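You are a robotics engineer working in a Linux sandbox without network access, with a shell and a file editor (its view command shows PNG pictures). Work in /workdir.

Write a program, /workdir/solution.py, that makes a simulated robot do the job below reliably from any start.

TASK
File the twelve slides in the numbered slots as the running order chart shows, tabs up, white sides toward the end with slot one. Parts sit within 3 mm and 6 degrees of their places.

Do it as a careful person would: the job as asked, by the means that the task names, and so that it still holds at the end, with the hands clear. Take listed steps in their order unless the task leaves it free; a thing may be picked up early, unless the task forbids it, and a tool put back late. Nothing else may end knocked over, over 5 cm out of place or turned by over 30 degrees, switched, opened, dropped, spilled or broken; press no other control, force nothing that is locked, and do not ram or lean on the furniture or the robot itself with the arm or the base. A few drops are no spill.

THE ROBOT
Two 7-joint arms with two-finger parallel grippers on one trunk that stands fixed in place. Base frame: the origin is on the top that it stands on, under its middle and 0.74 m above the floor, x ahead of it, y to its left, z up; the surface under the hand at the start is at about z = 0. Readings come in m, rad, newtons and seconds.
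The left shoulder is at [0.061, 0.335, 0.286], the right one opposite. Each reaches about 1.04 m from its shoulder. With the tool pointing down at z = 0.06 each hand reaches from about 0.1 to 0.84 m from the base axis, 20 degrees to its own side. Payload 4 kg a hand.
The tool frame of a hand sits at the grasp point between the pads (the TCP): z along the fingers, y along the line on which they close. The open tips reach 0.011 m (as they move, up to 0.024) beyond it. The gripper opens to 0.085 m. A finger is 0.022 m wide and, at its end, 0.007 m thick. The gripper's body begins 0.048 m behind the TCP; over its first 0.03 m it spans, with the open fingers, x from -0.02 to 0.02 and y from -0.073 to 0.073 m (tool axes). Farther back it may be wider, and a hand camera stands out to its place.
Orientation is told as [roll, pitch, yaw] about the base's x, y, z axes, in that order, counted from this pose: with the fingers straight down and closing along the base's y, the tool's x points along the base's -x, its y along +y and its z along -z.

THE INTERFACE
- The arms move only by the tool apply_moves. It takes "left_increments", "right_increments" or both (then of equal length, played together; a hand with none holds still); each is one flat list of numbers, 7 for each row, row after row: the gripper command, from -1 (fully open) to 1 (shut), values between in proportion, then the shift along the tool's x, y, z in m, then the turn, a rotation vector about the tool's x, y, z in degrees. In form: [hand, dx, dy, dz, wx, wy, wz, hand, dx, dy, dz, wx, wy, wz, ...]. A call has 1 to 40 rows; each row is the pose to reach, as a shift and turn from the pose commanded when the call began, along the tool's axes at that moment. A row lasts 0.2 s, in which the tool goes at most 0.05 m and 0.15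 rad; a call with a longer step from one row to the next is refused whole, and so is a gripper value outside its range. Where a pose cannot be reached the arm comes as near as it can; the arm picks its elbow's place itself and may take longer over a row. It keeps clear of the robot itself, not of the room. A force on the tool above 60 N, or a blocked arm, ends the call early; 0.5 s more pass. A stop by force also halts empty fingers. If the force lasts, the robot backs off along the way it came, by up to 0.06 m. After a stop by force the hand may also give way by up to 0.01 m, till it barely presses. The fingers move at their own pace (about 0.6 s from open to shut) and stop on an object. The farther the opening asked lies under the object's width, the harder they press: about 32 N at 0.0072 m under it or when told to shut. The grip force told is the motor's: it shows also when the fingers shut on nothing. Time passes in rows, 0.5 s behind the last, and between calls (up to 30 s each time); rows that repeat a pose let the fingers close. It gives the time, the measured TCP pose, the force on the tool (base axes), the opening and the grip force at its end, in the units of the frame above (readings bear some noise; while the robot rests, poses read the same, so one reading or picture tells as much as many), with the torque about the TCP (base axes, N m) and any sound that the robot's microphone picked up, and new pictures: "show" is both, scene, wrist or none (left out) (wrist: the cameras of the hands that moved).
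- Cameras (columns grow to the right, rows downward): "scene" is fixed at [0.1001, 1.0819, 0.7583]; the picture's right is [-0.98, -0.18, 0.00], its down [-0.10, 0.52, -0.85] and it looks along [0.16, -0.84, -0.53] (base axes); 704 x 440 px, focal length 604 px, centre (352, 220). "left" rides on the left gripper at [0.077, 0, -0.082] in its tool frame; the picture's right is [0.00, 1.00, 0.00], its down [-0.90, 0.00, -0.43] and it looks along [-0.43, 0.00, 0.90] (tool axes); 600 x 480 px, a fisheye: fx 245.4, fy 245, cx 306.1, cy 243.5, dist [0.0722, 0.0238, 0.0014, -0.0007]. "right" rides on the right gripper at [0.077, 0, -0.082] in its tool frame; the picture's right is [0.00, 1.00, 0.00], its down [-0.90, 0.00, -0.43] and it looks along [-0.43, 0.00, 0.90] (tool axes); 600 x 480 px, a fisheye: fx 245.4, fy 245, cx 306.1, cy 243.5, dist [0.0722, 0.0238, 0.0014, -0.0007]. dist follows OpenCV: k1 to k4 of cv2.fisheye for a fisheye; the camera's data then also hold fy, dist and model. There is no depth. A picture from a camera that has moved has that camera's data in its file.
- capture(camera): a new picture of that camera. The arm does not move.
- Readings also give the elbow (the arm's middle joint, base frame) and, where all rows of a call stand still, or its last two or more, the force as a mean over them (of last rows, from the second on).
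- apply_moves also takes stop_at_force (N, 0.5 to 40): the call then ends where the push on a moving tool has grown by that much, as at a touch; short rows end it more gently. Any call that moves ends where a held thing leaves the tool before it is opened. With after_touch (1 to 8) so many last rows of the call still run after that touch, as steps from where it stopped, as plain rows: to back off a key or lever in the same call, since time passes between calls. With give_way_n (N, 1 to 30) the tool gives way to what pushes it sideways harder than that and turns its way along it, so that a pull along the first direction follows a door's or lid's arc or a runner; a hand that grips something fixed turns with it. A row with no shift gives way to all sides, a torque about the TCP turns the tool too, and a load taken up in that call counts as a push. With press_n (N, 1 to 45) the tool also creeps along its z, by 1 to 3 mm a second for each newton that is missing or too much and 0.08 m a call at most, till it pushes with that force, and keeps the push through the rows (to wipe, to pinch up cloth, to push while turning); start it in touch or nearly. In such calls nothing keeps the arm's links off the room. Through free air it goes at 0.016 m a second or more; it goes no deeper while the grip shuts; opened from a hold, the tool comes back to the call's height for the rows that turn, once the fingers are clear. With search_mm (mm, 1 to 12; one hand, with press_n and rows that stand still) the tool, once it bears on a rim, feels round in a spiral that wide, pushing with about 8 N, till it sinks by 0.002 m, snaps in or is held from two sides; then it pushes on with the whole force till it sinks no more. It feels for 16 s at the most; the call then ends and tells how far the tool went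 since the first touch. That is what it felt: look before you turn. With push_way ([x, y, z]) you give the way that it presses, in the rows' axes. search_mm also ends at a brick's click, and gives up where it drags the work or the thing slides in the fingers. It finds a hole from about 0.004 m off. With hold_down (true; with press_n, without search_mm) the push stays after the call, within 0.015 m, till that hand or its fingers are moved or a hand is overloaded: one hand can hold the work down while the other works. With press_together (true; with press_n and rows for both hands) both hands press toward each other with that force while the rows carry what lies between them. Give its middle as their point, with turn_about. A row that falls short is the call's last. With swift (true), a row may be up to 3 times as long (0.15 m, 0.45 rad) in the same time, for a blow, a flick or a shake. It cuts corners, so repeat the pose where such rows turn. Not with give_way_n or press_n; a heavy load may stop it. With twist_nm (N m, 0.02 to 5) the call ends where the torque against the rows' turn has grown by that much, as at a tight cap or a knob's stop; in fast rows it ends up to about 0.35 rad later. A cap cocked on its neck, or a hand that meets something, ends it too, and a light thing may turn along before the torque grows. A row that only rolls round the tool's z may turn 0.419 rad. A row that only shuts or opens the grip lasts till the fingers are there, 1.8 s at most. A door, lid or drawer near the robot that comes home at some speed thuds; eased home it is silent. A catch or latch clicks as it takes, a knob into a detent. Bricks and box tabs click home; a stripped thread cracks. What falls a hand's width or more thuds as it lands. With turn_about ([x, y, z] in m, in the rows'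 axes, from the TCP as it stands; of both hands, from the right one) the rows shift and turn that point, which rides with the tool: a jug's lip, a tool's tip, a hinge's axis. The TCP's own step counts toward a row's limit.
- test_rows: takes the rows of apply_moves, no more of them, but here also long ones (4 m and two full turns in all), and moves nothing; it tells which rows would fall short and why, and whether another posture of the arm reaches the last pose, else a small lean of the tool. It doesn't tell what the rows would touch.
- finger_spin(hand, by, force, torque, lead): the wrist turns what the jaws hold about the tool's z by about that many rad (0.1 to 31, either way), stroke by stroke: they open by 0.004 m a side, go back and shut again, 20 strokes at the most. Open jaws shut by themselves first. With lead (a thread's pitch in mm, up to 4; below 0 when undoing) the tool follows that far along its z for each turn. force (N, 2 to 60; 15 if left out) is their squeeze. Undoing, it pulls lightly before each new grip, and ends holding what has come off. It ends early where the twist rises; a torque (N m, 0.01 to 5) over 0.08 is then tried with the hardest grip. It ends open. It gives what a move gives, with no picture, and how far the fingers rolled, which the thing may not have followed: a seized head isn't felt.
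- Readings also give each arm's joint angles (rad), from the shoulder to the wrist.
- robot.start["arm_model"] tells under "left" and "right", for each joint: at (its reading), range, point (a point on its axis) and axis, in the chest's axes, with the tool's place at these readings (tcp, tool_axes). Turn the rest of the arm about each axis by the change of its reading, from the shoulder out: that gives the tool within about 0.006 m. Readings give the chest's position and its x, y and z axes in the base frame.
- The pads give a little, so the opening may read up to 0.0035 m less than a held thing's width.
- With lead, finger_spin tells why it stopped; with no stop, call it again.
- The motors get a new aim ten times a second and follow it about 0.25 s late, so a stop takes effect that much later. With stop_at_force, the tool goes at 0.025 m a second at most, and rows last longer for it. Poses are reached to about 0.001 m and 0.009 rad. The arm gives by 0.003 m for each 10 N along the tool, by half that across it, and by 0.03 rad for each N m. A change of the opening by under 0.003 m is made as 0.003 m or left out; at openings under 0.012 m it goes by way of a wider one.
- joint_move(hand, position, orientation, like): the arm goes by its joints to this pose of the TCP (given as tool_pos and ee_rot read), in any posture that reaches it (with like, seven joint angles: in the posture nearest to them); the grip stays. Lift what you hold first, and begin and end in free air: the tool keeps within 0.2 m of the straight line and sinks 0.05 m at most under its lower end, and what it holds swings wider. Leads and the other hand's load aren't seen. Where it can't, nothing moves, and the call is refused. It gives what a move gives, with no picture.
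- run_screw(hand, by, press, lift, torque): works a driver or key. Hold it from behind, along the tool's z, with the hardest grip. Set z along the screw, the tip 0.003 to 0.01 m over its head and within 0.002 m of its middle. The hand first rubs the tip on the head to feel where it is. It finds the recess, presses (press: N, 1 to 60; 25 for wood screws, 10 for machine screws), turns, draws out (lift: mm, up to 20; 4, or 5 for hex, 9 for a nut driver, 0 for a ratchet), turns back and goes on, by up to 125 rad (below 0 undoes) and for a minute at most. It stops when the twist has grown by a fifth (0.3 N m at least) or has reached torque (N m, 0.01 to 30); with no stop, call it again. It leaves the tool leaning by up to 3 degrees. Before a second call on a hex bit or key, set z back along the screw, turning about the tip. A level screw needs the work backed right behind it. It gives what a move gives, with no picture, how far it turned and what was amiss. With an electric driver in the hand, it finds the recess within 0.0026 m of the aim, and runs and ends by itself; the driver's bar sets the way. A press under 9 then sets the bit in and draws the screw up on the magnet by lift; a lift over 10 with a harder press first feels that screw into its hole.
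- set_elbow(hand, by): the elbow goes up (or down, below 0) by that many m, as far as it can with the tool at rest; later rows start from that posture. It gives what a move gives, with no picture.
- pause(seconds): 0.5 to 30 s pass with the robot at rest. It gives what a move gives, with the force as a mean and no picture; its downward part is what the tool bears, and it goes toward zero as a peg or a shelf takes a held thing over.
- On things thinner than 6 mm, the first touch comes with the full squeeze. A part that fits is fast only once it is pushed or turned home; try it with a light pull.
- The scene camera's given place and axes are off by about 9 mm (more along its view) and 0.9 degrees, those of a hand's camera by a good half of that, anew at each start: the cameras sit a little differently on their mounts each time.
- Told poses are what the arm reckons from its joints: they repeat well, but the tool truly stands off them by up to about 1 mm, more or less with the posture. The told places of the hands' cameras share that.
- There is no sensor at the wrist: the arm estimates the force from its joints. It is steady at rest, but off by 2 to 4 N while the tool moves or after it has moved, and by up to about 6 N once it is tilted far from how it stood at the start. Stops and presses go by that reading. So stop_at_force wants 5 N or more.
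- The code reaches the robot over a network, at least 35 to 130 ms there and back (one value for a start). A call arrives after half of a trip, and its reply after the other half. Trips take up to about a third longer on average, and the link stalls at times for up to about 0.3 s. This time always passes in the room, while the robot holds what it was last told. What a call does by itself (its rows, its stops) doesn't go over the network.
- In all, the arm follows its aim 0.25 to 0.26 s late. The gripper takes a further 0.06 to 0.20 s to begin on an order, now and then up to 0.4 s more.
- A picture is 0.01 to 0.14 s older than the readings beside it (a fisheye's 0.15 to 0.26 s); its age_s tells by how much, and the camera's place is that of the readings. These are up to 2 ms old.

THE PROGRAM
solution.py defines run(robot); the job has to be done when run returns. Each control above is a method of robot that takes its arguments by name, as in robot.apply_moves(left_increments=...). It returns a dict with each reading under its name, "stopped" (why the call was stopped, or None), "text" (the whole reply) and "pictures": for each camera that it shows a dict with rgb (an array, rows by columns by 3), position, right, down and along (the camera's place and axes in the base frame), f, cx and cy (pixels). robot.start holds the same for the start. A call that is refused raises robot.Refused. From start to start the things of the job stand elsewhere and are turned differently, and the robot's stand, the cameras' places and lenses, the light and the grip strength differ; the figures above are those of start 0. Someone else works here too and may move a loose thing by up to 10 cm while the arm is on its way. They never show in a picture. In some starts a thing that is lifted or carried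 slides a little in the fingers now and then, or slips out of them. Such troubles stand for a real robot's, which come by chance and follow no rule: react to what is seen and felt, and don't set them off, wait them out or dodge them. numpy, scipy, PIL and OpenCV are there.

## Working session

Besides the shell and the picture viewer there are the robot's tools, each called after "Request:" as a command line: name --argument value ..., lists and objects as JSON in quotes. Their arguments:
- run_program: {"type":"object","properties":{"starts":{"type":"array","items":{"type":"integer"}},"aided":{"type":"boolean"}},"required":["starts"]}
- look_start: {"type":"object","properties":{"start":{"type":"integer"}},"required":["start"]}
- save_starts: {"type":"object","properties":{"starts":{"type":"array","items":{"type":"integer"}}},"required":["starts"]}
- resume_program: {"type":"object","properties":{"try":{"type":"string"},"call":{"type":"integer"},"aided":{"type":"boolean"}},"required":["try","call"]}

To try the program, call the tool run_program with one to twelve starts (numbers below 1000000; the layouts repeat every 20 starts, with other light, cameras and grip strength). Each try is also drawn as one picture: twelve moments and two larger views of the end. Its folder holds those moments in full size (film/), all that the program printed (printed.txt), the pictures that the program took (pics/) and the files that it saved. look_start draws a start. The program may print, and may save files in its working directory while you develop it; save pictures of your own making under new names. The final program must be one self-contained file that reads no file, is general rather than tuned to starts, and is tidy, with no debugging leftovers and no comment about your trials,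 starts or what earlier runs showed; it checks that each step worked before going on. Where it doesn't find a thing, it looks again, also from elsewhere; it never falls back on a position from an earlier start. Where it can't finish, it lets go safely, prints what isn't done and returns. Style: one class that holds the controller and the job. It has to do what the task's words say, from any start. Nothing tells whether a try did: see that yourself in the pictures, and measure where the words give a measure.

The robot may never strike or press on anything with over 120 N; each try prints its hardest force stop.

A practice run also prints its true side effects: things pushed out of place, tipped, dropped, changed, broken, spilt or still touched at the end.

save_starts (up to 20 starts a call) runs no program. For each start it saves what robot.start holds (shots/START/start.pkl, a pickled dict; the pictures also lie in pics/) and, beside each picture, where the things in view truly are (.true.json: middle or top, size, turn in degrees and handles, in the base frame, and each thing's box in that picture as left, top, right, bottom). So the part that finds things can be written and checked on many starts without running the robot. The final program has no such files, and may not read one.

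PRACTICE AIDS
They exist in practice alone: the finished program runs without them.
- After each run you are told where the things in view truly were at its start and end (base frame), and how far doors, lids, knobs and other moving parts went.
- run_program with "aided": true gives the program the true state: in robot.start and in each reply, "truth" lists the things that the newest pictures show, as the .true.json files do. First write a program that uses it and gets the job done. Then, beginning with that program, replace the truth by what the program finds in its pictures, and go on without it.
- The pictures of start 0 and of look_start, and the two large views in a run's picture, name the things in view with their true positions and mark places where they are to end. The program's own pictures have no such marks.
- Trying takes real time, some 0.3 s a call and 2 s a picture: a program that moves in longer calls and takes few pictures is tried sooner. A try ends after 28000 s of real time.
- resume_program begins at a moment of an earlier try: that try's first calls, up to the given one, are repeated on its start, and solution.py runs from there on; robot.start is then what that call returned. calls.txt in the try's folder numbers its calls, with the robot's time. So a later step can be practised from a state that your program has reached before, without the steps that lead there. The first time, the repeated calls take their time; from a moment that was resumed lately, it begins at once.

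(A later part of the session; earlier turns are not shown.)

```bash
cd /workdir; cat dev/p2_ctl.py
```

```text
LOOSE = dict(spans=(0.014, 0.014, 0.013, 0, 0, 0.06), slack=(0.01, 0.01, 0.008, 0.015, 0.015, 0.05))
CLOSE = dict(spans=(0.007, 0.007, 0, 0, 0, 0.05), slack=(0.01, 0.01, 0.0008, 0.004, 0.004, 0.05))
STILL = dict(spans=(0.0015, 0.0015, 0, 0, 0, 0.01), slack=(0.001, 0.001, 0.0008, 0.004, 0.004, 0.01))
IN_HAND = dict(spans=(0.001, 0, 0.002, 0, 0, 0), slack=(0.001, 0.0007, 0.003, 0.01, 0.015, 0.015))
IN_SLOT = dict(spans=(0.002, 0, 0, 0, 0, 0), slack=(0.002, 0.001, 0.002, 0.01, 0.03, 0.02))


class SlideFiler:
    """The controller of both arms, and the job."""

    def __init__(self, robot):
        self.robot = robot
        self.reading = robot.start
        self.opening = {hand: FULL_OPENING for hand in HANDS}
        self.mount = {hand: np.eye(4) for hand in HANDS}    # the error of each camera's told place
        self.white = {hand: np.ones(3) for hand in HANDS}   # the colour of white paper to each camera
        self.arms = {hand: self.arm_geometry(hand) for hand in HANDS}
        self.body = MAST + [box(arm.shoulder * [1, 1, 0] - [0.05, 0.05, 0], arm.shoulder + [0.05, 0.05, 0.07])
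                            for arm in self.arms.values()]
        self.aimed = {hand: self.tool(hand) for hand in HANDS}      # the tool's pose less the servo's scatter
        self.parked = set()
        self.things, self.racks, self.slides = [], [], []
        self.file = self.chart = self.held = self.clutter = None

    def arm_geometry(self, hand):
        model = self.robot.start["arm_model"][hand]
        chest = np.array(self.robot.start["chest position"])
        points = np.array(model["point"]) + chest
        picture = self.robot.start["pictures"][hand]
        return Record(shoulder=np.r_[points[0, :2], points[1, 2]], side=np.sign(points[0, 1]),
                      hand_length=norm(points[5] - chest - model["tcp"]),
                      first_sense=np.sign(model["axis"][0][2]), last_sense=np.sign(model["axis"][6][2]),
                      posture=np.array(model["at"]), camera=inv(self.tool(hand)) @ self.told_camera(picture))

    # ------------------------------------------------------------ moving

    def tool(self, hand):
        pose = shift(*self.reading[hand + "_tool_pos"])
        pose[:3, :3] = Rotation.from_euler("xyz", self.reading[hand + "_ee_rot"]).as_matrix()
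        return pose @ POINT_DOWN

    def rows(self, hand, poses):
        start, grip = self.aimed[hand], 1 - 2 * self.opening[hand] / FULL_OPENING
        steps = [step_between(start, pose) for pose in poses]
        for last, step in zip(steps, steps[1:]):
            if norm(step[3:] - last[3:]) > np.pi:       # count on past half a turn
                step[3:] *= 1 - 2 * np.pi / norm(step[3:])
        return {hand + "_increments": [float(v) for s in steps for v in (grip, *s[:3], *np.degrees(s[3:]))]}

    def play(self, hand, poses, **options):
        """Go through the poses, one to a row; false if the move was stopped."""
        self.parked.discard(hand)
        while poses:
            poses = self.line(self.aimed[hand], poses[0], 0.048) + poses[1:]
            self.reading = self.robot.apply_moves(**self.rows(hand, poses[:40]), **options)
            self.aimed[hand], last = self.tool(hand), poses[:40][-1]
            if self.reading["stopped"]:
                return False
            if self.at(hand, last, 0.002, 0.015):
                self.aimed[hand] = last @ nudge(0.25 * step_between(last, self.tool(hand)))
            poses = poses[40:]
        return True

    @staticmethod
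    def line(start, end, pace):
        step = step_between(start, end)
        count = int(max(norm(step[:3]) / pace, norm(step[3:]) / 0.145)) + 1
        return [start @ nudge(step * k / count) for k in range(1, count + 1)]

    def at(self, hand, pose, distance=0.005, angle=0.03):
        step = step_between(self.tool(hand), pose)
        return norm(step[:3]) < distance and norm(step[3:]) < angle

    def slide_to(self, hand, pose, pace=0.02):
        return self.play(hand, self.line(self.aimed[hand], pose, pace) + [pose])

    def lift(self, hand, height, pace=0.02):
        return height <= 0 or self.slide_to(hand, shift(z=height) @ self.aimed[hand], pace)

    def feel_to(self, hand, pose, pace=0.004):
        """Move slowly in a line; false if the hand touched something on the way."""
        return self.play(hand, self.line(self.aimed[hand], pose, pace), stop_at_force=TOUCH_FORCE)

    def set_fingers(self, hand, opening):
        self.opening[hand] = opening
        self.play(hand, [self.aimed[hand]] * 3)

    def polar(self, hand, pose):
        """A tool pose as the wrist's radius and bearing, the height, the swivel and two leans."""
        arm = self.arms[hand]
        wrist = apply(pose, -arm.hand_length * Z) - arm.shoulder
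        bearing = np.arctan2(wrist[1], wrist[0])
        level = pose @ POINT_DOWN
        pitch, roll = -np.arcsin(level[2, 0]), np.arctan2(level[2, 1], level[2, 2])
        return np.array([norm(wrist[:2]), bearing, pose[2, 3], wrap(heading(level) - bearing - np.pi), pitch, roll])

    def from_polar(self, hand, values):
        radius, bearing, height, swivel, pitch, roll = values
        arm = self.arms[hand]
        pose = turn(Z, swivel + bearing + np.pi) @ turn(Y, pitch) @ turn(X, roll) @ POINT_DOWN
        pose[:3, 3] = arm.shoulder + radius * np.array([np.cos(bearing), np.sin(bearing), 0])
        pose[:3, 3] += arm.hand_length * pose[:3, 2]
        pose[2, 3] = height
        return pose

    def stretch(self, hand, pose):
        arm = self.arms[hand]
        return norm(apply(pose, -arm.hand_length * Z) - arm.shoulder)

    def room(self, hand, poses, spheres):
        """How far the spheres, given in the tool frame, keep from everything known."""
        shoulder = self.arms[hand].shoulder
        boxes = self.bulk() + [box(shoulder - [0.05, 0.05, 0], shoulder + [0.04, 0.05, 0.4]), TABLE]
        return np.min(clearance(np.array([apply(pose, spheres[:, :3]) for pose in poses]), boxes) - spheres[:, 3])

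    def bulk(self):
        return self.body + [part for thing in self.things for part in carried(thing.pose, thing.model.bulk)]

    def solids(self, without=None, moved=None, pose=None):
        """The things and the slides in them as close boxes, with the thing `moved` put at pose."""
        boxes = list(self.body)
        for thing in self.things + ([moved] if moved and not any(moved is t for t in self.things) else []):
            place = pose if thing is moved else thing.pose
            boxes += carried(place, thing.model.solids)
            for slot, slide in thing.content.items():
                if slide is not without:
                    boxes += carried(place @ thing.model.slots[slot], [SLIDE_BOX])
        return boxes

    def finger_room(self, pose, slide):
        """How far the fingers, open round the slide or shut on it, keep from everything else."""
        return clearance(apply(pose, FINGERS), self.solids(slide) + [TABLE]).min()

    def over_clutter(self, pose):
        """Whether a low part of the hand is above something on the table that is not known."""
        centres, radii = apply(pose, HAND_SPHERES[:, :3]), HAND_SPHERES[:, 3]
        low = centres[:, 2] - radii < 0.11
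        return bool((norm(centres[low, None, :2] - self.clutter[:, :2], axis=2) < radii[low, None]).any())

    def attainable(self, hand, pose, margin=0.008):
        """Whether the arm can take the pose, with all but the fingers clear of everything."""
        _, bearing, _, swivel, _, _ = self.polar(hand, pose)
        return (WRIST_RANGE[0] < self.stretch(hand, pose) < WRIST_RANGE[1] and abs(swivel) < MAX_SWIVEL
                and abs(bearing) < rad(125) and self.room(hand, [pose], HAND_SPHERES) > margin)

    def strain(self, hand, pose):
        """A cost that grows as the pose nears the limits of the arm, or an obstacle."""
        _, bearing, _, swivel, _, _ = self.polar(hand, pose)
        inward = -pose[0, 2] * np.cos(bearing) - pose[1, 2] * np.sin(bearing)
        return (max(abs(swivel) - rad(120), 0) / rad(15) + max(inward - 0.45, 0) / 0.1
                + max(abs(self.stretch(hand, pose) - np.mean(WRIST_RANGE)) - 0.19, 0) / 0.015
                + max(0.025 - self.room(hand, [pose], HAND_SPHERES), 0) / 0.01)

    def route(self, hand, start, end, load=None):
        """Poses that lead up from start, round the arm's base and down to end, or None.

        load is the pose in the tool frame of a slide that the hand carries.
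        """
        spheres = [HAND_SPHERES, FINGER_SPHERES]
        if load is not None:
            spheres.append(np.c_[apply(load, SLIDE_SPHERES[:, :3]), SLIDE_SPHERES[:, 3]])
        spheres = np.vstack(spheres)
        for lift, (inward, upward) in product((0, -0.025, 0.05), ((0, 0), (0.06, 0.02), (0, 0.08), (-0.06, 0.04),
                                                                  (0.12, 0.1), (0, 0.2), (0.2, 0.2))):
            tops = [shift(z=max(TRAVEL_HEIGHT + lift - pose[2, 3], 0)) @ pose for pose in (start, end)]
            a, b = (self.polar(hand, pose) for pose in tops)
            if self.at(hand, start):
                wound = self.arms[hand].last_sense * self.reading[hand + "_joint angles"][6]
                a[3] = wound + wrap(a[3] - wound)
            bulge = np.array([-inward, 0, upward, 0, 0, 0])
            coarse = [self.from_polar(hand, a + (b - a) * u + bulge * np.sin(np.pi * u))
                      for u in np.linspace(0, 1, 17)]
            stretches = [self.stretch(hand, pose) for pose in coarse[1:]]
            if min(stretches) < WRIST_RANGE[0] or max(stretches) > WRIST_RANGE[1] + 0.005:
                continue
            if self.room(hand, coarse[1:], spheres) < min(0.015, self.room(hand, tops, spheres) - 0.003):
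                continue
            steps = np.array([step_between(p, q) for p, q in zip(coarse, coarse[1:])])
            count = int(16 * max(norm(steps[:, :3], axis=1).max() / 0.042, norm(steps[:, 3:], axis=1).max() / 0.135)) + 1
            swing = [self.from_polar(hand, a + (b - a) * u + bulge * np.sin(np.pi * u))
                     for u in np.linspace(0, 1, count + 1)[1:]]
            return self.line(start, tops[0], 0.03) + swing + self.line(tops[1], end, 0.02)
        return None

    def rehearse(self, hand, poses):
        """Whether the arm, from its present posture, would follow all the poses."""
        picks = np.unique(np.linspace(0, len(poses) - 1, 40).round().astype(int))
        try:
            reply = self.robot.test_rows(**self.rows(hand, [poses[k] for k in picks]))
        except self.robot.Refused:
            return False
        return "short" not in reply["text"]

    def can_follow(self, hand, pose, load=None, onward=None):
        """Whether the arm can go to the pose, and carry the load from there to the pose onward."""
        there = self.route(hand, self.tool(hand), pose, load if onward is None else None)
        across = [] if onward is None else self.route(hand, pose, onward, load)
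        return there is not None and across is not None and self.rehearse(hand, there + across)

    def travel(self, hand, pose):
        """Take the hand through free air to the pose; true if it got there."""
        load = self.held.pose if self.held and self.held.hand == hand else None
        path = self.route(hand, self.tool(hand), pose, load)
        return path is not None and self.play(hand, path + [pose]) and self.at(hand, pose)

    def park(self, hand):
        """Take a hand out to its own side, and untwist its arm there if need be."""
        if hand in self.parked:
            return
        arm = self.arms[hand]
        bearing = arm.side * rad(65)
        pose = self.from_polar(hand, [0.40, bearing, 0.26, 0, 0, 0])
        arrived = self.travel(hand, pose)
        joints = self.reading[hand + "_joint angles"]
        if not arrived or joints[1] < 0 or max(abs(joints[2]), abs(joints[4])) > 1.5:
            self.lift(hand, 0.25 - self.tool(hand)[2, 3])
            like = [arm.first_sense * bearing, 0.3, -0.2, 1.7, 0.05, 1.2, 0.0]
            angles = Rotation.from_matrix((pose @ POINT_DOWN)[:3, :3]).as_euler("xyz")
            try:
                self.reading = self.robot.joint_move(hand=hand, position=pose[:3, 3].tolist(),
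                                                     orientation=angles.tolist(), like=like)
                self.aimed[hand] = self.tool(hand)
            except self.robot.Refused:
                print(f"The {hand} arm could not be parked.")
        self.parked.add(hand)

    def call_up(self, hand):
        """Leave the table to one hand."""
        self.park(HANDS[1 - HANDS.index(hand)])

    # ------------------------------------------------------------ seeing

    @staticmethod
    def told_camera(picture):
        pose = shift(*picture["position"])
        pose[:3, :3] = Rotation.from_matrix(np.array([picture[k] for k in ("right", "down", "along")]).T).as_matrix()
        return pose

    def look(self, hand, picture=None):
        picture = picture or self.robot.capture(camera=hand)["pictures"][hand]
        tool, told = self.tool(hand), self.told_camera(picture)
        return Record(hand=hand, tool=tool, told=told, camera=told @ self.mount[hand], white=self.white[hand],
                      image=cv2.GaussianBlur(np.asarray(picture["rgb"], np.float32), (0, 0), 0.6),
                      focal=np.array([picture["f"], picture["fy"]]), distortion=np.array(picture["dist"]),
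                      centre=np.array([picture["cx"], picture["cy"]]),
                      boxes=carried(tool, gripper_boxes(self.reading[hand + "_finger_gap"])))

    def blockers(self, view, moved=None, pose=None, without=None):
        """The boxes that can hide something in a view, with the thing `moved` put at pose."""
        boxes = self.solids(without, moved, pose)
        if self.held and self.held.hand == view.hand and self.held.slide is not without:
            boxes += carried(view.tool @ self.held.pose, [SLIDE_BOX])
        return boxes

    def fit(self, view, thing, ranges, pose=None):
        """Fit a thing to a view near the given pose, or near where it was last seen."""
        return fit_pose(view, thing.model, thing.pose if pose is None else pose,
                        lambda p: self.blockers(view, thing, p), **ranges)

    def find(self, views, thing, area, accept=lambda pose: True):
        """Search the views for a thing; true if it was found, which sets its pose."""
        others = [t for t in self.things if t is not thing]
        boxes = self.body + [b for t in others for b in carried(t.pose, t.model.solids)]
        best = None
        for pose in filter(accept, coarse_poses(views, thing.model, area, boxes, 5)):
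            if any(norm(pose[:2, 3] - t.pose[:2, 3]) < 0.07 for t in others):
                continue
            for view in sorted(views, key=lambda v: norm(v.camera[:2, 3] - pose[:2, 3]))[:2]:
                fit = self.fit(view, thing, LOOSE, pose)
                if fit.support > 0.4 and (best is None or fit.support + fit.share > best.support + best.share):
                    best = fit
        if best is None or best.share < 0.6:
            return False
        thing.pose = on_table(best.pose)
        return True

    def viewpoints(self, hand, target, offset, yaw):
        """Tool poses that show the target, best first, with the camera near target + offset."""
        arm = self.arms[hand]
        outward = (target - arm.shoulder) * [1, 1, 0]
        outward /= norm(outward)
        options = product((0, 0.04, 0.08, 0.14), (0, 0.04, -0.04, 0.09, -0.09, -0.18), (0, 25, -25, 50, -50, 90, -90),
                          (10, 25, -5), (0, 15, -15, 30, -30))
        for up, out, spin, pitch, roll in sorted(options, key=lambda o: 12 * o[0] + 14 * abs(o[1]) + abs(o[2]) / 50
                                                 + abs(o[3] - 10) / 40 + abs(o[4]) / 40):
            pose = turn(Z, yaw + rad(spin)) @ turn(Y, rad(pitch)) @ turn(X, rad(roll)) @ POINT_DOWN
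            pose[:3, 3] = target + offset + up * Z + out * outward - apply(pose, arm.camera[:3, 3])
            across, down, ahead = apply(inv(pose @ arm.camera), target)
            if (abs(across) < 0.45 * ahead and -0.5 * ahead < down < 0.02 * ahead and pose[2, 3] > 0.115
                    and abs(self.polar(hand, pose)[3]) < rad(140) and self.stretch(hand, pose) > 0.29
                    and self.attainable(hand, pose, 0.025)
                    and self.room(hand, [pose], FINGER_SPHERES + [0, 0, 0.04 * bool(self.held), 0]) > 0.02):
                yield pose

    def view_of(self, hand, target, offset, yaw):
        """Go and take a picture of the target; None if the hand has no way to see it."""
        for _, pose in zip(range(5), self.viewpoints(hand, np.array(target), np.array(offset), yaw)):
            path = self.route(hand, self.tool(hand), pose, self.held and self.held.pose)
            if path and self.rehearse(hand, path):
                self.play(hand, path + [pose])
                return self.look(hand)
        return None

    def nearest_hands(self, point):
        """The hands, the one first for which the point lies better."""
        return sorted(HANDS, key=lambda hand: abs(norm((point - self.arms[hand].shoulder)[:2]) - 0.36))

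    def outward_yaw(self, hand, point):
        """The tool's yaw that has the last joint in the middle of its range over the point."""
        away = point - self.arms[hand].shoulder
        return np.arctan2(away[1], away[0]) + np.pi

    def relocate(self, thing, hand):
        """Find a thing again that is no longer where it was, looking from more than one side."""
        x, y = thing.pose[:2, 3]
        facing = heading(thing.pose)
        print(f"The {thing.model.name} is not where it was; looking for it.")
        for height, spin, radius in ((0.28, 0, 0.15), (0.36, 1.2, 0.2), (0.36, -1.2, 0.3)):
            target = np.array([x, y, 0.03])
            view = self.view_of(hand, target, height * Z, self.outward_yaw(hand, target) + spin)
            if view and self.find([view], thing, (x - radius, x + radius, y - radius, y + radius),
                                  lambda pose: thing is self.file or abs(wrap(heading(pose) - facing)) < np.pi / 2):
                return True
        return False

    # ------------------------------------------------------------ the survey

    def find_everything(self):
        """Find the chart, the racks and the file from high above the table."""
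        views = [self.look(hand, self.robot.start["pictures"][hand]) for hand in HANDS]
        table = (0.0, 0.62, -0.6, 0.6)
        self.find_chart(views)
        for ahead, aside, spin in ((0.33, 0.22, 180), (0.36, 0.15, 90), (0.25, 0.38, 140)):
            for hand in HANDS:
                side = self.arms[hand].side
                pose = shift(ahead, side * aside, 0.33) @ turn(Z, side * rad(spin)) @ turn(Y, rad(5)) @ POINT_DOWN
                if spin < 180:
                    self.call_up(hand)
                self.lift(hand, 0.3 - self.tool(hand)[2, 3])
                self.travel(hand, pose)
                views.append(self.look(hand))
            self.find_chart(views)
            while len(self.racks) < 2:
                rack = Record(model=RACK, pose=None, content={})
                for slot in range(len(RACK.slots)):
                    rack.content[slot] = Record(holder=rack, slot=slot, facing=np.eye(4), number=None)
                if not self.find(views[2:], rack, table):
                    break
                self.racks.append(rack)
                self.things.append(rack)
            file = Record(model=FILE, pose=None, content={})
            if self.file is None and self.find(views[2:], file, table):
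                self.file = file
                self.things.append(file)
            if len(self.things) == 4:
                return self.find_clutter(views)
        raise RuntimeError("the chart, the two racks and the file were not all found")

    def find_chart(self, views):
        chart = Record(model=CHART, pose=None, content={})
        if self.chart is None and self.find(views, chart, (0.25, 0.75, -0.45, 0.45)):
            self.chart = chart
            self.things.append(chart)

    def find_clutter(self, views):
        """Note the places, away from the known things, that no view shows as bare table."""
        points = grid(np.arange(-0.1, 0.8, 0.015), np.arange(-0.75, 0.75, 0.015), 0)
        bare = np.any([shows_table(view, points) for view in views], axis=0)
        self.clutter = points[~bare & (clearance(points, self.bulk()) > 0.04)]

    def study_rack(self, hand, rack):
        """Look at a rack from all round; the views calibrate the camera and show the slides."""
        side = self.arms[hand].side
        for _ in range(3):
            views = []
            for spin, offset in ((180, [0.10, 0, 0.19]), (180 + 80 * side, [0, 0.03 * side, 0.28]),
                                 (180 + 100 * side, [-0.10, 0.02 * side, 0.18]),
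                                 (180 - 85 * side, [-0.10, -0.03 * side, 0.18]), (180 - 100 * side, [0.03, -0.03 * side, 0.15])):
                views += filter(None, [self.view_of(hand, apply(rack.pose, 0.03 * Z), rack.pose[:3, :3] @ offset,
                                                    heading(rack.pose) + rad(spin))])
            ways = [(pose, [self.fit(view, rack, LOOSE, pose) for view in views])
                    for pose in (rack.pose, rack.pose @ turn(Z, np.pi))]
            rack.pose, fits = max(ways, key=lambda way: sum(fit.share for fit in way[1]))
            sightings = [(view, fit) for view, fit in zip(views, fits) if fit.share > 0.75]
            if self.calibrate(hand, rack, sightings):
                return [view for view, _ in sightings]
            if not self.relocate(rack, hand):
                break
        raise RuntimeError(f"the {hand} camera could not be calibrated")

    def calibrate(self, hand, thing, sightings):
        """Solve for the camera's mount and the thing's place, dropping the sightings that disagree."""
        def unpack(values):
            pose = thing.pose @ shift(*values[6:8]) @ turn(Z, values[8])
            cameras = [shift(*sway) @ view.told @ nudge(values[:6])
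                       for sway, (view, _) in zip(values[9:].reshape(-1, 3), sightings)]
            return pose, cameras

        def residuals(values):
            pose, cameras = unpack(values)
            return np.concatenate([misfit(view, fit.matches, pose, camera)
                                   for camera, (view, fit) in zip(cameras, sightings)])

        while len(sightings) >= 3:
            slack = np.r_[0.005, 0.005, 0.008, [0.012] * 3, 0.02, 0.02, 0.1, [0.0004] * 3 * len(sightings)]
            values = minimise(residuals, slack, 1.0)
            sways = abs(values[9:]).reshape(-1, 3).max(1)
            if np.median(abs(residuals(values))) < 0.35 and sways.max() < 0.002:
                thing.pose, cameras = unpack(values)
                self.mount[hand] = nudge(values[:6])
                for camera, (view, _) in zip(cameras, sightings):
                    view.camera = camera
                return True
            del sightings[sways.argmax()]
        return False
```

```bash
cd /workdir; sed -n 376,428p dev/p1_geo.py; echo ------; cat dev/p3_job.py
```

```text
    colours = np.mean([sample(view.image, line + t * tangents[:, None]) for t in (-1, 0, 1)], axis=0)
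    change = colours[:, 2:] - colours[:, :-2]
    response = np.where(look.any(1)[:, None], (change * look[:, None]).sum(2), norm(change, axis=2) / 1.6)
    floor = 2.0 + 0.012 * colours[:, 1:-1].mean(2)
    return Record(points=points, pixels=pixels, normals=normals, group=edges.group[keep],
                  crosswise=abs(edges.along[keep, 1]) > 0.5, offsets=offsets[1:-1], response=response,
                  strength=np.maximum(response, 0) / floor)


def edge_matches(profiles):
    """The nearest strong peak of each profile, to a fraction of a pixel."""
    r, offsets = profiles.response, profiles.offsets
    peak = (r[:, 1:-1] >= r[:, :-2]) & (r[:, 1:-1] >= r[:, 2:]) & (profiles.strength[:, 1:-1] > 1)
    merit = peak * np.sqrt(profiles.strength[:, 1:-1]) * np.exp(-(offsets[1:-1] / offsets[-1]) ** 2)
    found = merit.max(1) > 0
    rows, best = np.flatnonzero(found), merit.argmax(1)[found] + 1
    a, b, c = r[rows, best - 1], r[rows, best], r[rows, best + 1]
    offset = offsets[best] + 0.25 * (a - c) / np.minimum(a - 2 * b + c, -1e-6)
    normals = profiles.normals[found]
    return Record(found=found, offset=offset, points=profiles.points[found], normals=normals,
                  pixels=profiles.pixels[found] + offset[:, None] * normals)


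def misfit(view, matches, pose, camera=None):
    return ((project(view, apply(pose, matches.points), camera) - matches.pixels) * matches.normals).sum(1)


def search_pose(view, model, pose, boxes, spans):
    """The pose within the spans (of shift and turn) at which the most edges show."""
    probe = edge_profiles(view, model, pose, boxes, 1)
    if probe is None:
        return pose
    axes = np.flatnonzero(spans)
    sway = np.array([misfit(view, probe, pose @ nudge(np.eye(6)[k] * spans[k] * 0.01)) * 100 for k in axes])
    counts = np.clip(np.percentile(abs(sway), 85, axis=1) / 1.1, 1, 14 if len(axes) < 4 else 6).astype(int)
    trials = np.array(list(product(*[np.linspace(-1, 1, 2 * n + 1) for n in counts])))
    reach = int(min(abs(sway).sum(0).max(), 45)) + 2
    profiles = edge_profiles(view, model, pose, boxes, reach)
    grain = max(0.5, 0.8 * (np.percentile(abs(sway), 85, axis=1) / counts).max())
    merit = cv2.GaussianBlur(np.tanh(profiles.strength / 3), (0, 1), 2 * grain)
    index = np.clip(np.rint(2 * (trials @ sway + reach)).astype(int), 0, merit.shape[1] - 1)
    scores = merit[np.arange(len(merit)), index].mean(1) * (1 - 0.04 * (trials ** 2).sum(1))
    step = np.zeros(6)
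    step[axes] = trials[scores.argmax()] * np.array(spans)[axes]
    return pose @ nudge(step)


def fit_pose(view, model, pose, boxes, spans, slack):
    """Fit a model to a view; boxes(pose) lists what may hide the edges.

    The fit tells the matched share of all the edges, of the worst group (support), and of
    the worse of the two directions in which the edges run (pinned).
    """
------
    def study_slides(self, hand, rack, views):
        """Note the appearance of each slide in a rack, and which way its white side faces."""
        def sights_of(slide):
            paper = apply(rack.pose, [mark[:3] for mark in RACK.marks if mark[4] > 0])
            sights = [slide_appearance(view, self.blockers(view, without=slide), self.place(slide), paper)
                      for view in views]
            return sorted(filter(None, sights), key=lambda seen: seen.size)

        for slide in rack.content.values():
            for offset in ([0.09, 0, 0.16], [0.12, 0, 0.2], [-0.1, 0, 0.16]):
                if any(seen.size > 22 for seen in sights_of(slide)):
                    break
                view = self.view_of(hand, self.place(slide)[:3, 3], rack.pose[:3, :3] @ offset, heading(rack.pose) + np.pi)
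                if view and self.confirm(view, rack):
                    views.append(view)
            sights = sights_of(slide)
            if not sights:
                raise RuntimeError("a slide in a rack could not be seen")
            frames = {-1: 0.6, 1: 0.35} | {seen.side: seen.frame for seen in sights if seen.size > 15}
            slide.appearance, self.white[hand] = blend(sights), sights[-1].white
            slide.facing = turn(Z, np.pi * (frames[1] > frames[-1]))

    def read_chart(self):
        """The appearance of the chart's pictures in the running order."""
        sights = [[] for _ in CELLS]
        by_column = sorted(range(len(CELLS)), key=lambda k: CELLS[k][1])
        for attempt, k in product(range(4), by_column):
            if sights[k]:
                continue
            target = apply(self.chart.pose @ BOARD, CELLS[k] * [0, 0.6, 0.85])
            hand = self.nearest_hands(target)[attempt // 3]
            self.call_up(hand)
            view = self.view_of(hand, target, self.chart.pose[:3, :3] @ [-0.16, 0, 0.2 + 0.03 * attempt],
                                heading(self.chart.pose) + self.arms[hand].side * rad(90))
            if view and self.confirm(view, self.chart):
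                for seen, cell in zip(sights, CELLS):
                    seen += filter(None, [cell_appearance(view, [], self.chart.pose, cell)])
        if not all(sights):
            raise RuntimeError("the chart could not be read")
        return [blend(seen) for seen in sights]

    def survey(self):
        """Find the things, calibrate both cameras, and give each slide its number from the chart."""
        self.find_everything()
        self.racks.sort(key=lambda rack: -rack.pose[1, 3])
        for hand, rack in zip(HANDS, self.racks):
            self.call_up(hand)
            self.study_slides(hand, rack, self.study_rack(hand, rack))
        cells = self.read_chart()
        slides = [slide for rack in self.racks for slide in rack.content.values()]
        costs = np.array([[unlikeness(slide.appearance, cell) for slide in slides] for cell in cells])
        self.slides = [slides[k] for k in linear_sum_assignment(costs)[1]]
        for number, slide in enumerate(self.slides):
            slide.number, slide.faces, slide.lies, slide.failed = number, paint_faces(cells[number]), None, []

    # ------------------------------------------------------------ slides and slots

    @staticmethod
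    def place(spot):
        """The pose of a slide in its slot."""
        return spot.holder.pose @ spot.holder.model.slots[spot.slot] @ spot.facing

    def home(self, slide):
        return Record(holder=self.file, slot=slide.number, facing=np.eye(4))

    def filed(self, slide):
        return slide.holder is self.file and slide.slot == slide.number and slide.facing[0, 0] > 0

    def free_spots(self, file_slots):
        slots = list(product([self.file], file_slots)) + list(product(self.racks, range(len(RACK.slots))))
        return [Record(holder=holder, slot=slot, facing=turn(Z, spin))
                for spin in (0, np.pi) for holder, slot in slots if slot not in holder.content]

    def destinations(self, slide):
        """Where a slide may go: its own slot, else a free one from which it can be taken on."""
        yield self.home(slide)
        for spot in self.free_spots((15, 13)):
            if self.grasps(slide, spot, self.home(slide)):
                yield spot

    @staticmethod
    def note_put(slide, spot):
        slide.holder, slide.slot, slide.facing = spot.holder, spot.slot, spot.facing
        spot.holder.content[spot.slot] = slide

    def note_loose(self, slide, pose):
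        """Note that a slide is neither in a slot nor held, and was last at about this pose."""
        if slide.holder:
            del slide.holder.content[slide.slot]
        self.held, slide.holder, slide.lies = None, None, pose

    def confirm(self, view, thing):
        """Update a thing's place from a view; false if it had to be looked for elsewhere.

        A few edges do to show that the thing is still there, but it takes more to move it.
        """
        for ranges in (STILL, CLOSE, LOOSE):
            fit = self.fit(view, thing, ranges)
            moved = norm(fit.pose[:2, 3] - thing.pose[:2, 3])
            if fit.share > 0.85 and (moved < 0.002 or fit.pinned > 0.75 and len(fit.matches.points) > 35):
                thing.pose = shift(z=fit.pose[2, 3]) @ on_table(fit.pose)
                return True
        if not self.relocate(thing, view.hand):
            raise RuntimeError(f"the {thing.model.name} could not be found again")
        return False

    def gripping(self, hand):
        return abs(self.reading[hand + "_finger_gap"] - 2 * SLIDE_HALF) < 0.005

    def measure_hold(self, view):
        """Update the slide's pose in the fingers from a view; false if it can't be made out.

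        Its picture tells how far it has slid down, and its edges where exactly it is.
        """
        slide, pose = self.held.slide, view.tool @ self.held.pose
        boxes = self.blockers(view, without=slide)
        slips = grid(np.linspace(-0.001, 0.001, 3), 0, np.arange(-0.016, 0.0045, 0.001))
        scores, _ = resemblance(view, boxes, slide.faces, pose, np.c_[slips, 0 * slips])
        if scores.max() < 0.55:
            return False
        pose = pose @ shift(z=slips[scores.argmax(), 2])
        fit = fit_pose(view, SLIDE[shows_white(view, pose)], pose, lambda _: boxes, **IN_HAND)
        self.held.pose = inv(view.tool) @ fit.pose
        return True

    def seen_in_slot(self, view, slide):
        errors = grid(np.linspace(-0.002, 0.002, 5), [-0.001, 0, 0.001], [-0.0015, 0, 0.0015])
        scores, _ = resemblance(view, self.blockers(view, without=slide), slide.faces, self.place(slide),
                                np.c_[errors, 0 * errors])
        return scores.max()

    @staticmethod
    def release_height(holder, hold):
        """How far above its seat a slide is let go, so that the fingertips stay off the holder."""
        reach = SLIDE_HALF - apply(inv(hold), FINGERTIPS)[:, 2].min()
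        return max(0.0015, reach - holder.model.headroom)

    def can_put(self, hand, slide, hold, spot):
        """Whether a hand with this hold of the slide fits over the slot."""
        height = self.release_height(spot.holder, hold)
        put = shift(z=height) @ self.place(spot) @ inv(hold)
        return (height < 0.011 and self.attainable(hand, put, 0.004) and self.attainable(hand, shift(z=HOVER) @ put)
                and self.finger_room(put, slide) > 0)

    def grasps(self, slide, source, target):
        """The hands and grasps that can take a slide from one slot to the other, best first."""
        options = []
        for hand, white_side, lean in product(HANDS, (True, False), rad([0, 10, -10, 19, -19, 28, -28])):
            grasp = grasp_on_slide(white_side, lean, min(GRIP_REACH, source.holder.model.headroom))
            if all(self.can_put(hand, slide, inv(grasp), spot) for spot in (source, target)):
                eye = apply(grasp, self.arms[hand].camera[:3, 3])
                cost = abs(lean) / rad(8) + (hand in self.parked) + 0.3 * (not white_side)
                cost += max(0.35 - abs(eye[0]) / norm(eye), 0) / 0.07
                cost += sum(self.strain(hand, self.place(spot) @ grasp) for spot in (source, target))
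                options.append((cost, hand, grasp))
        return [option[1:] for option in sorted(options, key=lambda option: option[0])]

    # ------------------------------------------------------------ filing

    def plan(self, slide):
        """A hand and grasp with which the arm follows the whole way to a destination."""
        for spot in self.destinations(slide):
            for hand, grasp in self.grasps(slide, slide, spot):
                self.call_up(hand)
                if self.can_follow(hand, self.place(slide) @ grasp, inv(grasp), self.place(spot) @ grasp):
                    return hand, grasp
        raise RuntimeError(f"no way was found to take slide {slide.number + 1} to its slot")

    def grip(self, hand, slide, pose):
        """Shut the fingers on the slide at this pose; true if they hold it."""
        self.set_fingers(hand, HOLD_OPENING)
        self.note_loose(slide, pose)
        if self.gripping(hand):
            self.held = Record(slide=slide, hand=hand, pose=inv(self.tool(hand)) @ pose)
        else:
            self.set_fingers(hand, APPROACH_OPENING)
        return self.held is not None

    def fetch(self, slide, hand, grasp):
        """Take a slide out of its slot by its side edges."""
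        def aim(height):
            return shift(z=height) @ self.place(slide) @ grasp

        self.opening[hand], depth = APPROACH_OPENING, slide.holder.model.depth
        if not self.travel(hand, aim(HOVER)) or not self.confirm(self.look(hand), slide.holder):
            return
        if not self.at(hand, aim(HOVER), 0.004):
            self.slide_to(hand, aim(HOVER))
        if not (self.feel_to(hand, aim(0.035), 0.005) and self.feel_to(hand, aim(0.022)) and self.feel_to(hand, aim(0))):
            self.note_loose(slide, self.place(slide))
        elif self.grip(hand, slide, self.place(slide)):
            self.lift(hand, depth + 0.004, 0.005)
        self.lift(hand, 0.04)
        if self.held and self.gripping(hand):
            self.measure_hold(self.look(hand))

    def deliver(self):
        """Put the held slide into the first destination that the arm can reach, or else lay it down."""
        hand, slide, hold = self.held.hand, self.held.slide, self.held.pose
        for spot in self.destinations(slide):
            if self.can_put(hand, slide, hold, spot) and self.can_follow(hand, self.place(spot) @ inv(hold), hold):
                return self.insert(spot)
        self.lay_down()

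    def insert(self, spot):
        """Lower the held slide into a slot by sight and feel, and let go once it is well in."""
        hand, slide, depth = self.held.hand, self.held.slide, spot.holder.model.depth

        def aim(height):
            return shift(z=height) @ self.place(spot) @ inv(self.held.pose)

        def sighted():
            view = self.look(hand)
            return self.gripping(hand) and self.measure_hold(view) and self.confirm(view, spot.holder)

        if not self.travel(hand, aim(HOVER)) or not sighted():
            return
        self.slide_to(hand, aim(HOVER - 0.004))
        for _ in range(4):
            if not (self.feel_to(hand, aim(depth + 0.007)) and sighted()):
                break
            if self.feel_to(hand, aim(depth + 0.003)):
                self.feel_to(hand, aim(self.release_height(spot.holder, self.held.pose)), 0.003)
            if self.gripping(hand) and self.tool(hand)[2, 3] < aim(depth / 2)[2, 3]:
                return self.release(spot)
            self.lift(hand, 0.009, 0.005)
        self.lift(hand, 0.025, 0.005)

    def release(self, spot):
        """Let go of a slide in a slot, rise, and see that it sits there."""
        hand, slide = self.held.hand, self.held.slide
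        self.set_fingers(hand, RELEASE_OPENING)
        self.held = None
        self.note_put(slide, spot)
        self.lift(hand, 0.025, 0.005)
        self.lift(hand, HOVER - 0.025)
        view = self.look(hand)
        if not self.confirm(view, spot.holder) or self.seen_in_slot(view, slide) < 0.5:
            self.note_loose(slide, self.place(slide))

    # ------------------------------------------------------------ fallen slides

    def search(self, slide):
        """Find the pose of a slide that is in no known slot, looking from several sides."""
        centre = slide.lies[:3, 3] * [1, 1, 0]
        boxes, views = self.solids(), []
        slots = [self.place(spot) for spot in self.free_spots(range(len(FILE.slots)))]
        for attempt, (aside, height, radius) in enumerate(((0.06, 0.27, 0.16), (0.14, 0.24, 0.16), (0.14, 0.24, 0.2),
                                                           (0.14, 0.24, 0.2), (0.05, 0.36, 0.32), (0.15, 0.33, 0.4))):
            hand = self.nearest_hands(centre)[attempt % 4 == 3]
            self.call_up(hand)
            self.opening[hand] = FULL_OPENING
            yaw = self.outward_yaw(hand, centre) + rad((0, 100, -100)[attempt % 3])
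            view = self.view_of(hand, centre, apply(turn(Z, yaw), [-aside, 0, height]), yaw)
            if view is None:
                continue
            views.insert(0, view)
            poses = coarse_faces(view, self.body + carried(self.chart.pose, CHART.bulk), slide.faces, centre, radius, 8)
            poses += sorted(slots, key=lambda pose: -resemblance(view, boxes, slide.faces, pose)[0][0])[:3]
            guesses = sorted((align_face(views, boxes, slide.faces, pose) for pose in poses), key=lambda g: -g.score)
            found = guesses[0].score > 0.6 and self.inspect(slide, guesses, views)
            if found and found.score > 0.72:
                return found.pose
        raise RuntimeError(f"slide {slide.number + 1} could not be found")

    def inspect(self, slide, guesses, views):
        """Look closely from two sides at the best guess of a slide's pose, and improve it."""
        best = guesses[0].pose
        normal = best[:3, 0] * (-1 if shows_white(views[0], best) else 1)
        hand = self.nearest_hands(best[:3, 3])[0]
        self.call_up(hand)
        facing = np.arctan2(-normal[1], -normal[0]) if normal[2] < 0.9 else self.outward_yaw(hand, best[:3, 3])
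        close = [self.view_of(hand, best[:3, 3], apply(turn(Z, yaw), [-0.1, 0, 0.18]), yaw)
                 for yaw in (facing + rad(40), facing - rad(40))]
        views = views[:1] + [view for view in close if view]
        fits = [align_face(views, self.solids(), slide.faces, guess.pose) for guess in guesses
                if norm(guess.pose[:3, 3] - best[:3, 3]) < 0.04]
        return align_face(views, self.solids(), slide.faces, max(fits, key=lambda fit: fit.score).pose)

    def upright_holds(self, slide):
        """For each hand and grasp of a fallen slide, the slots that it could be put in with it."""
        spots = list(self.destinations(slide))
        return {(hand, k): [spot for spot in spots if self.can_put(hand, slide, inv(grasp), spot)]
                for hand in HANDS for k, (grasp, _) in enumerate(LOOSE_GRASPS)}

    def loose_grasps(self, slide, pose, holds, quarters=range(4)):
        """The ways to pick up a fallen slide, best first, each with the slots that it leads to."""
        options = []
        for quarter, k in product(quarters, range(len(LOOSE_GRASPS))):
            grasp = turn(X, quarter * np.pi / 2) @ LOOSE_GRASPS[k][0]
            pick = pose @ grasp
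            if pick[2, 2] > -0.4 or abs(pick[2, 1]) > 0.7 or self.finger_room(shift(z=0.003) @ pick, slide) == 0:
                continue
            room = self.finger_room(shift(z=0.009) @ pick, slide)
            for hand in HANDS:
                if room > 0.002 and self.attainable(hand, pick, 0.004) and not self.over_clutter(pick):
                    spots = holds[hand, k] if quarter == 0 else []
                    cost = LOOSE_GRASPS[k][1] + self.strain(hand, pick) + max(0.006 - room, 0) / 0.001
                    cost += (min(self.strain(hand, self.place(spot) @ grasp) for spot in spots) if spots
                             else 7 + 4 * pick[2, 2] + 4)
                    options.append(Record(cost=cost, hand=hand, grasp=grasp, spots=spots))
        return sorted(options, key=lambda option: option.cost)

    def recover(self, slide):
        """Find a slide that got away, and pick it up unless it stands in a slot."""
        pose = slide.lies = self.search(slide)
        for spot in self.free_spots(range(len(FILE.slots))):
            step = step_between(self.place(spot), pose)
            if norm(step[:3]) < 0.004 and norm(step[3:]) < rad(12):
                return self.note_put(slide, spot)
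        if pose[2, 3] < 0.006 and abs(pose[2, 0]) > 0.97:
            pose = shift(*pose[:2, 3], SLIDE_FACE) @ self.flat(pose[2, 0], np.arctan2(pose[1, 1], pose[0, 1]))
        for option in self.loose_grasps(slide, pose, self.upright_holds(slide))[:30]:
            hand, pick = option.hand, pose @ option.grasp
            if any(norm(step_between(pick, tried)) < 0.02 for tried in slide.failed):
                continue
            self.call_up(hand)
            onward = [self.place(spot) @ option.grasp for spot in option.spots[:3]] or [None]
            if any(self.can_follow(hand, pick, None if put is None else inv(option.grasp), put) for put in onward):
                return self.pick_up(slide, hand, pose, pick)
        raise RuntimeError(f"slide {slide.number + 1} has fallen where it can't be picked up")

    @staticmethod
    def flat(up, yaw):
        """The turn of a slide that lies with its dark side up (above zero) or down, and its y at the yaw."""
        return turn(Z, yaw - np.pi / 2) @ turn(Y, -np.sign(up) * np.pi / 2)

    def pick_up(self, slide, hand, pose, pick):
        """Come down square to the closing line, and grip with the fingertips on what is beneath."""
        away = Z - pick[2, 1] * pick[:3, 1]
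        self.opening[hand] = RELEASE_OPENING
        if self.travel(hand, shift(*0.035 * away) @ pick) and self.feel_to(hand, shift(*0.012 * away) @ pick, 0.005):
            self.feel_to(hand, shift(*-0.001 * away) @ pick, 0.003)
        if not (self.at(hand, pick, 0.006, 0.05) and self.grip(hand, slide, pose)):
            slide.failed.append(pick)
            self.lift(hand, 0.04)

    def resting_places(self):
        """Flat poses on the bare table, nearest first, from which the held slide can be set upright."""
        slide, holds = self.held.slide, self.upright_holds(self.held.slide)
        points = grid(np.arange(0.1, 0.6, 0.04), np.arange(-0.56, 0.57, 0.04), SLIDE_FACE)
        points = points[(clearance(points, self.bulk()) > 0.06)
                        & (norm(points[:, None] - self.clutter, axis=2).min(1, initial=1) > 0.06)]
        points = points[np.argsort(norm(points - self.tool(self.held.hand)[:3, 3], axis=1))]
        for limit, point, up, yaw in product((3, 6), points, (1, -1), rad(np.arange(0, 360, 30))):
            pose = shift(*point) @ self.flat(up, yaw)
            put = self.laying_pose(pose)
            if put is not None and any(option.cost < limit and option.spots
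                                       for option in self.loose_grasps(slide, pose, holds, [0])):
                yield pose, put

    def laying_pose(self, rest):
        """The tool's pose from which the held slide settles or tips over into the flat pose; else None."""
        hand, hold = self.held.hand, self.held.pose
        for tilt in rad([0, 30, -30, 55, -55]):
            put = rest @ inv(hold) @ shift(*hold[:3, 3]) @ turn(Y, tilt) @ shift(*-hold[:3, 3])
            parts = np.vstack([FINGERTIPS, apply(hold, grid([-SLIDE_FACE, SLIDE_FACE], [-0.025, 0.025], [-0.025, 0.025]))])
            put = shift(z=0.0005 - apply(put, parts)[:, 2].min()) @ put
            if put[2, 2] < -0.6 and self.attainable(hand, put) and not self.over_clutter(put):
                return put
        return None

    def lay_down(self):
        """Lay the held slide on the table, turned so that the next grasp can set it upright."""
        hand, slide = self.held.hand, self.held.slide
        for _, (rest, put) in zip(range(15), self.resting_places()):
            if any(norm(step_between(rest, tried)) < 0.1 for tried in slide.failed):
                continue
            if self.can_follow(hand, put, self.held.pose):
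                slide.failed.append(rest)
                if self.travel(hand, shift(z=0.025) @ put):
                    self.feel_to(hand, put)
                    self.set_fingers(hand, APPROACH_OPENING)
                    self.note_loose(slide, rest)
                    self.lift(hand, 0.03, 0.01)
                return
        raise RuntimeError(f"slide {slide.number + 1} could not be taken to any slot")

    # ------------------------------------------------------------ the job

    def file_slide(self, slide):
        for _ in range(24):
            if self.held and not self.gripping(self.held.hand):
                print(f"Slide {slide.number + 1} slipped out of the fingers; looking for it.")
                self.note_loose(slide, self.tool(self.held.hand) @ self.held.pose)
            if self.held:
                self.deliver()
            elif slide.holder is None:
                self.recover(slide)
            elif self.filed(slide):
                return
            else:
                self.fetch(slide, *self.plan(slide))
        raise RuntimeError(f"slide {slide.number + 1} would not go into its slot")

    def run(self):
        try:
            self.survey()
            for slide in self.slides:
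                self.file_slide(slide)
        finally:
            for hand in HANDS:
                self.park(hand)


def run(robot):
    SlideFiler(robot).run()
```

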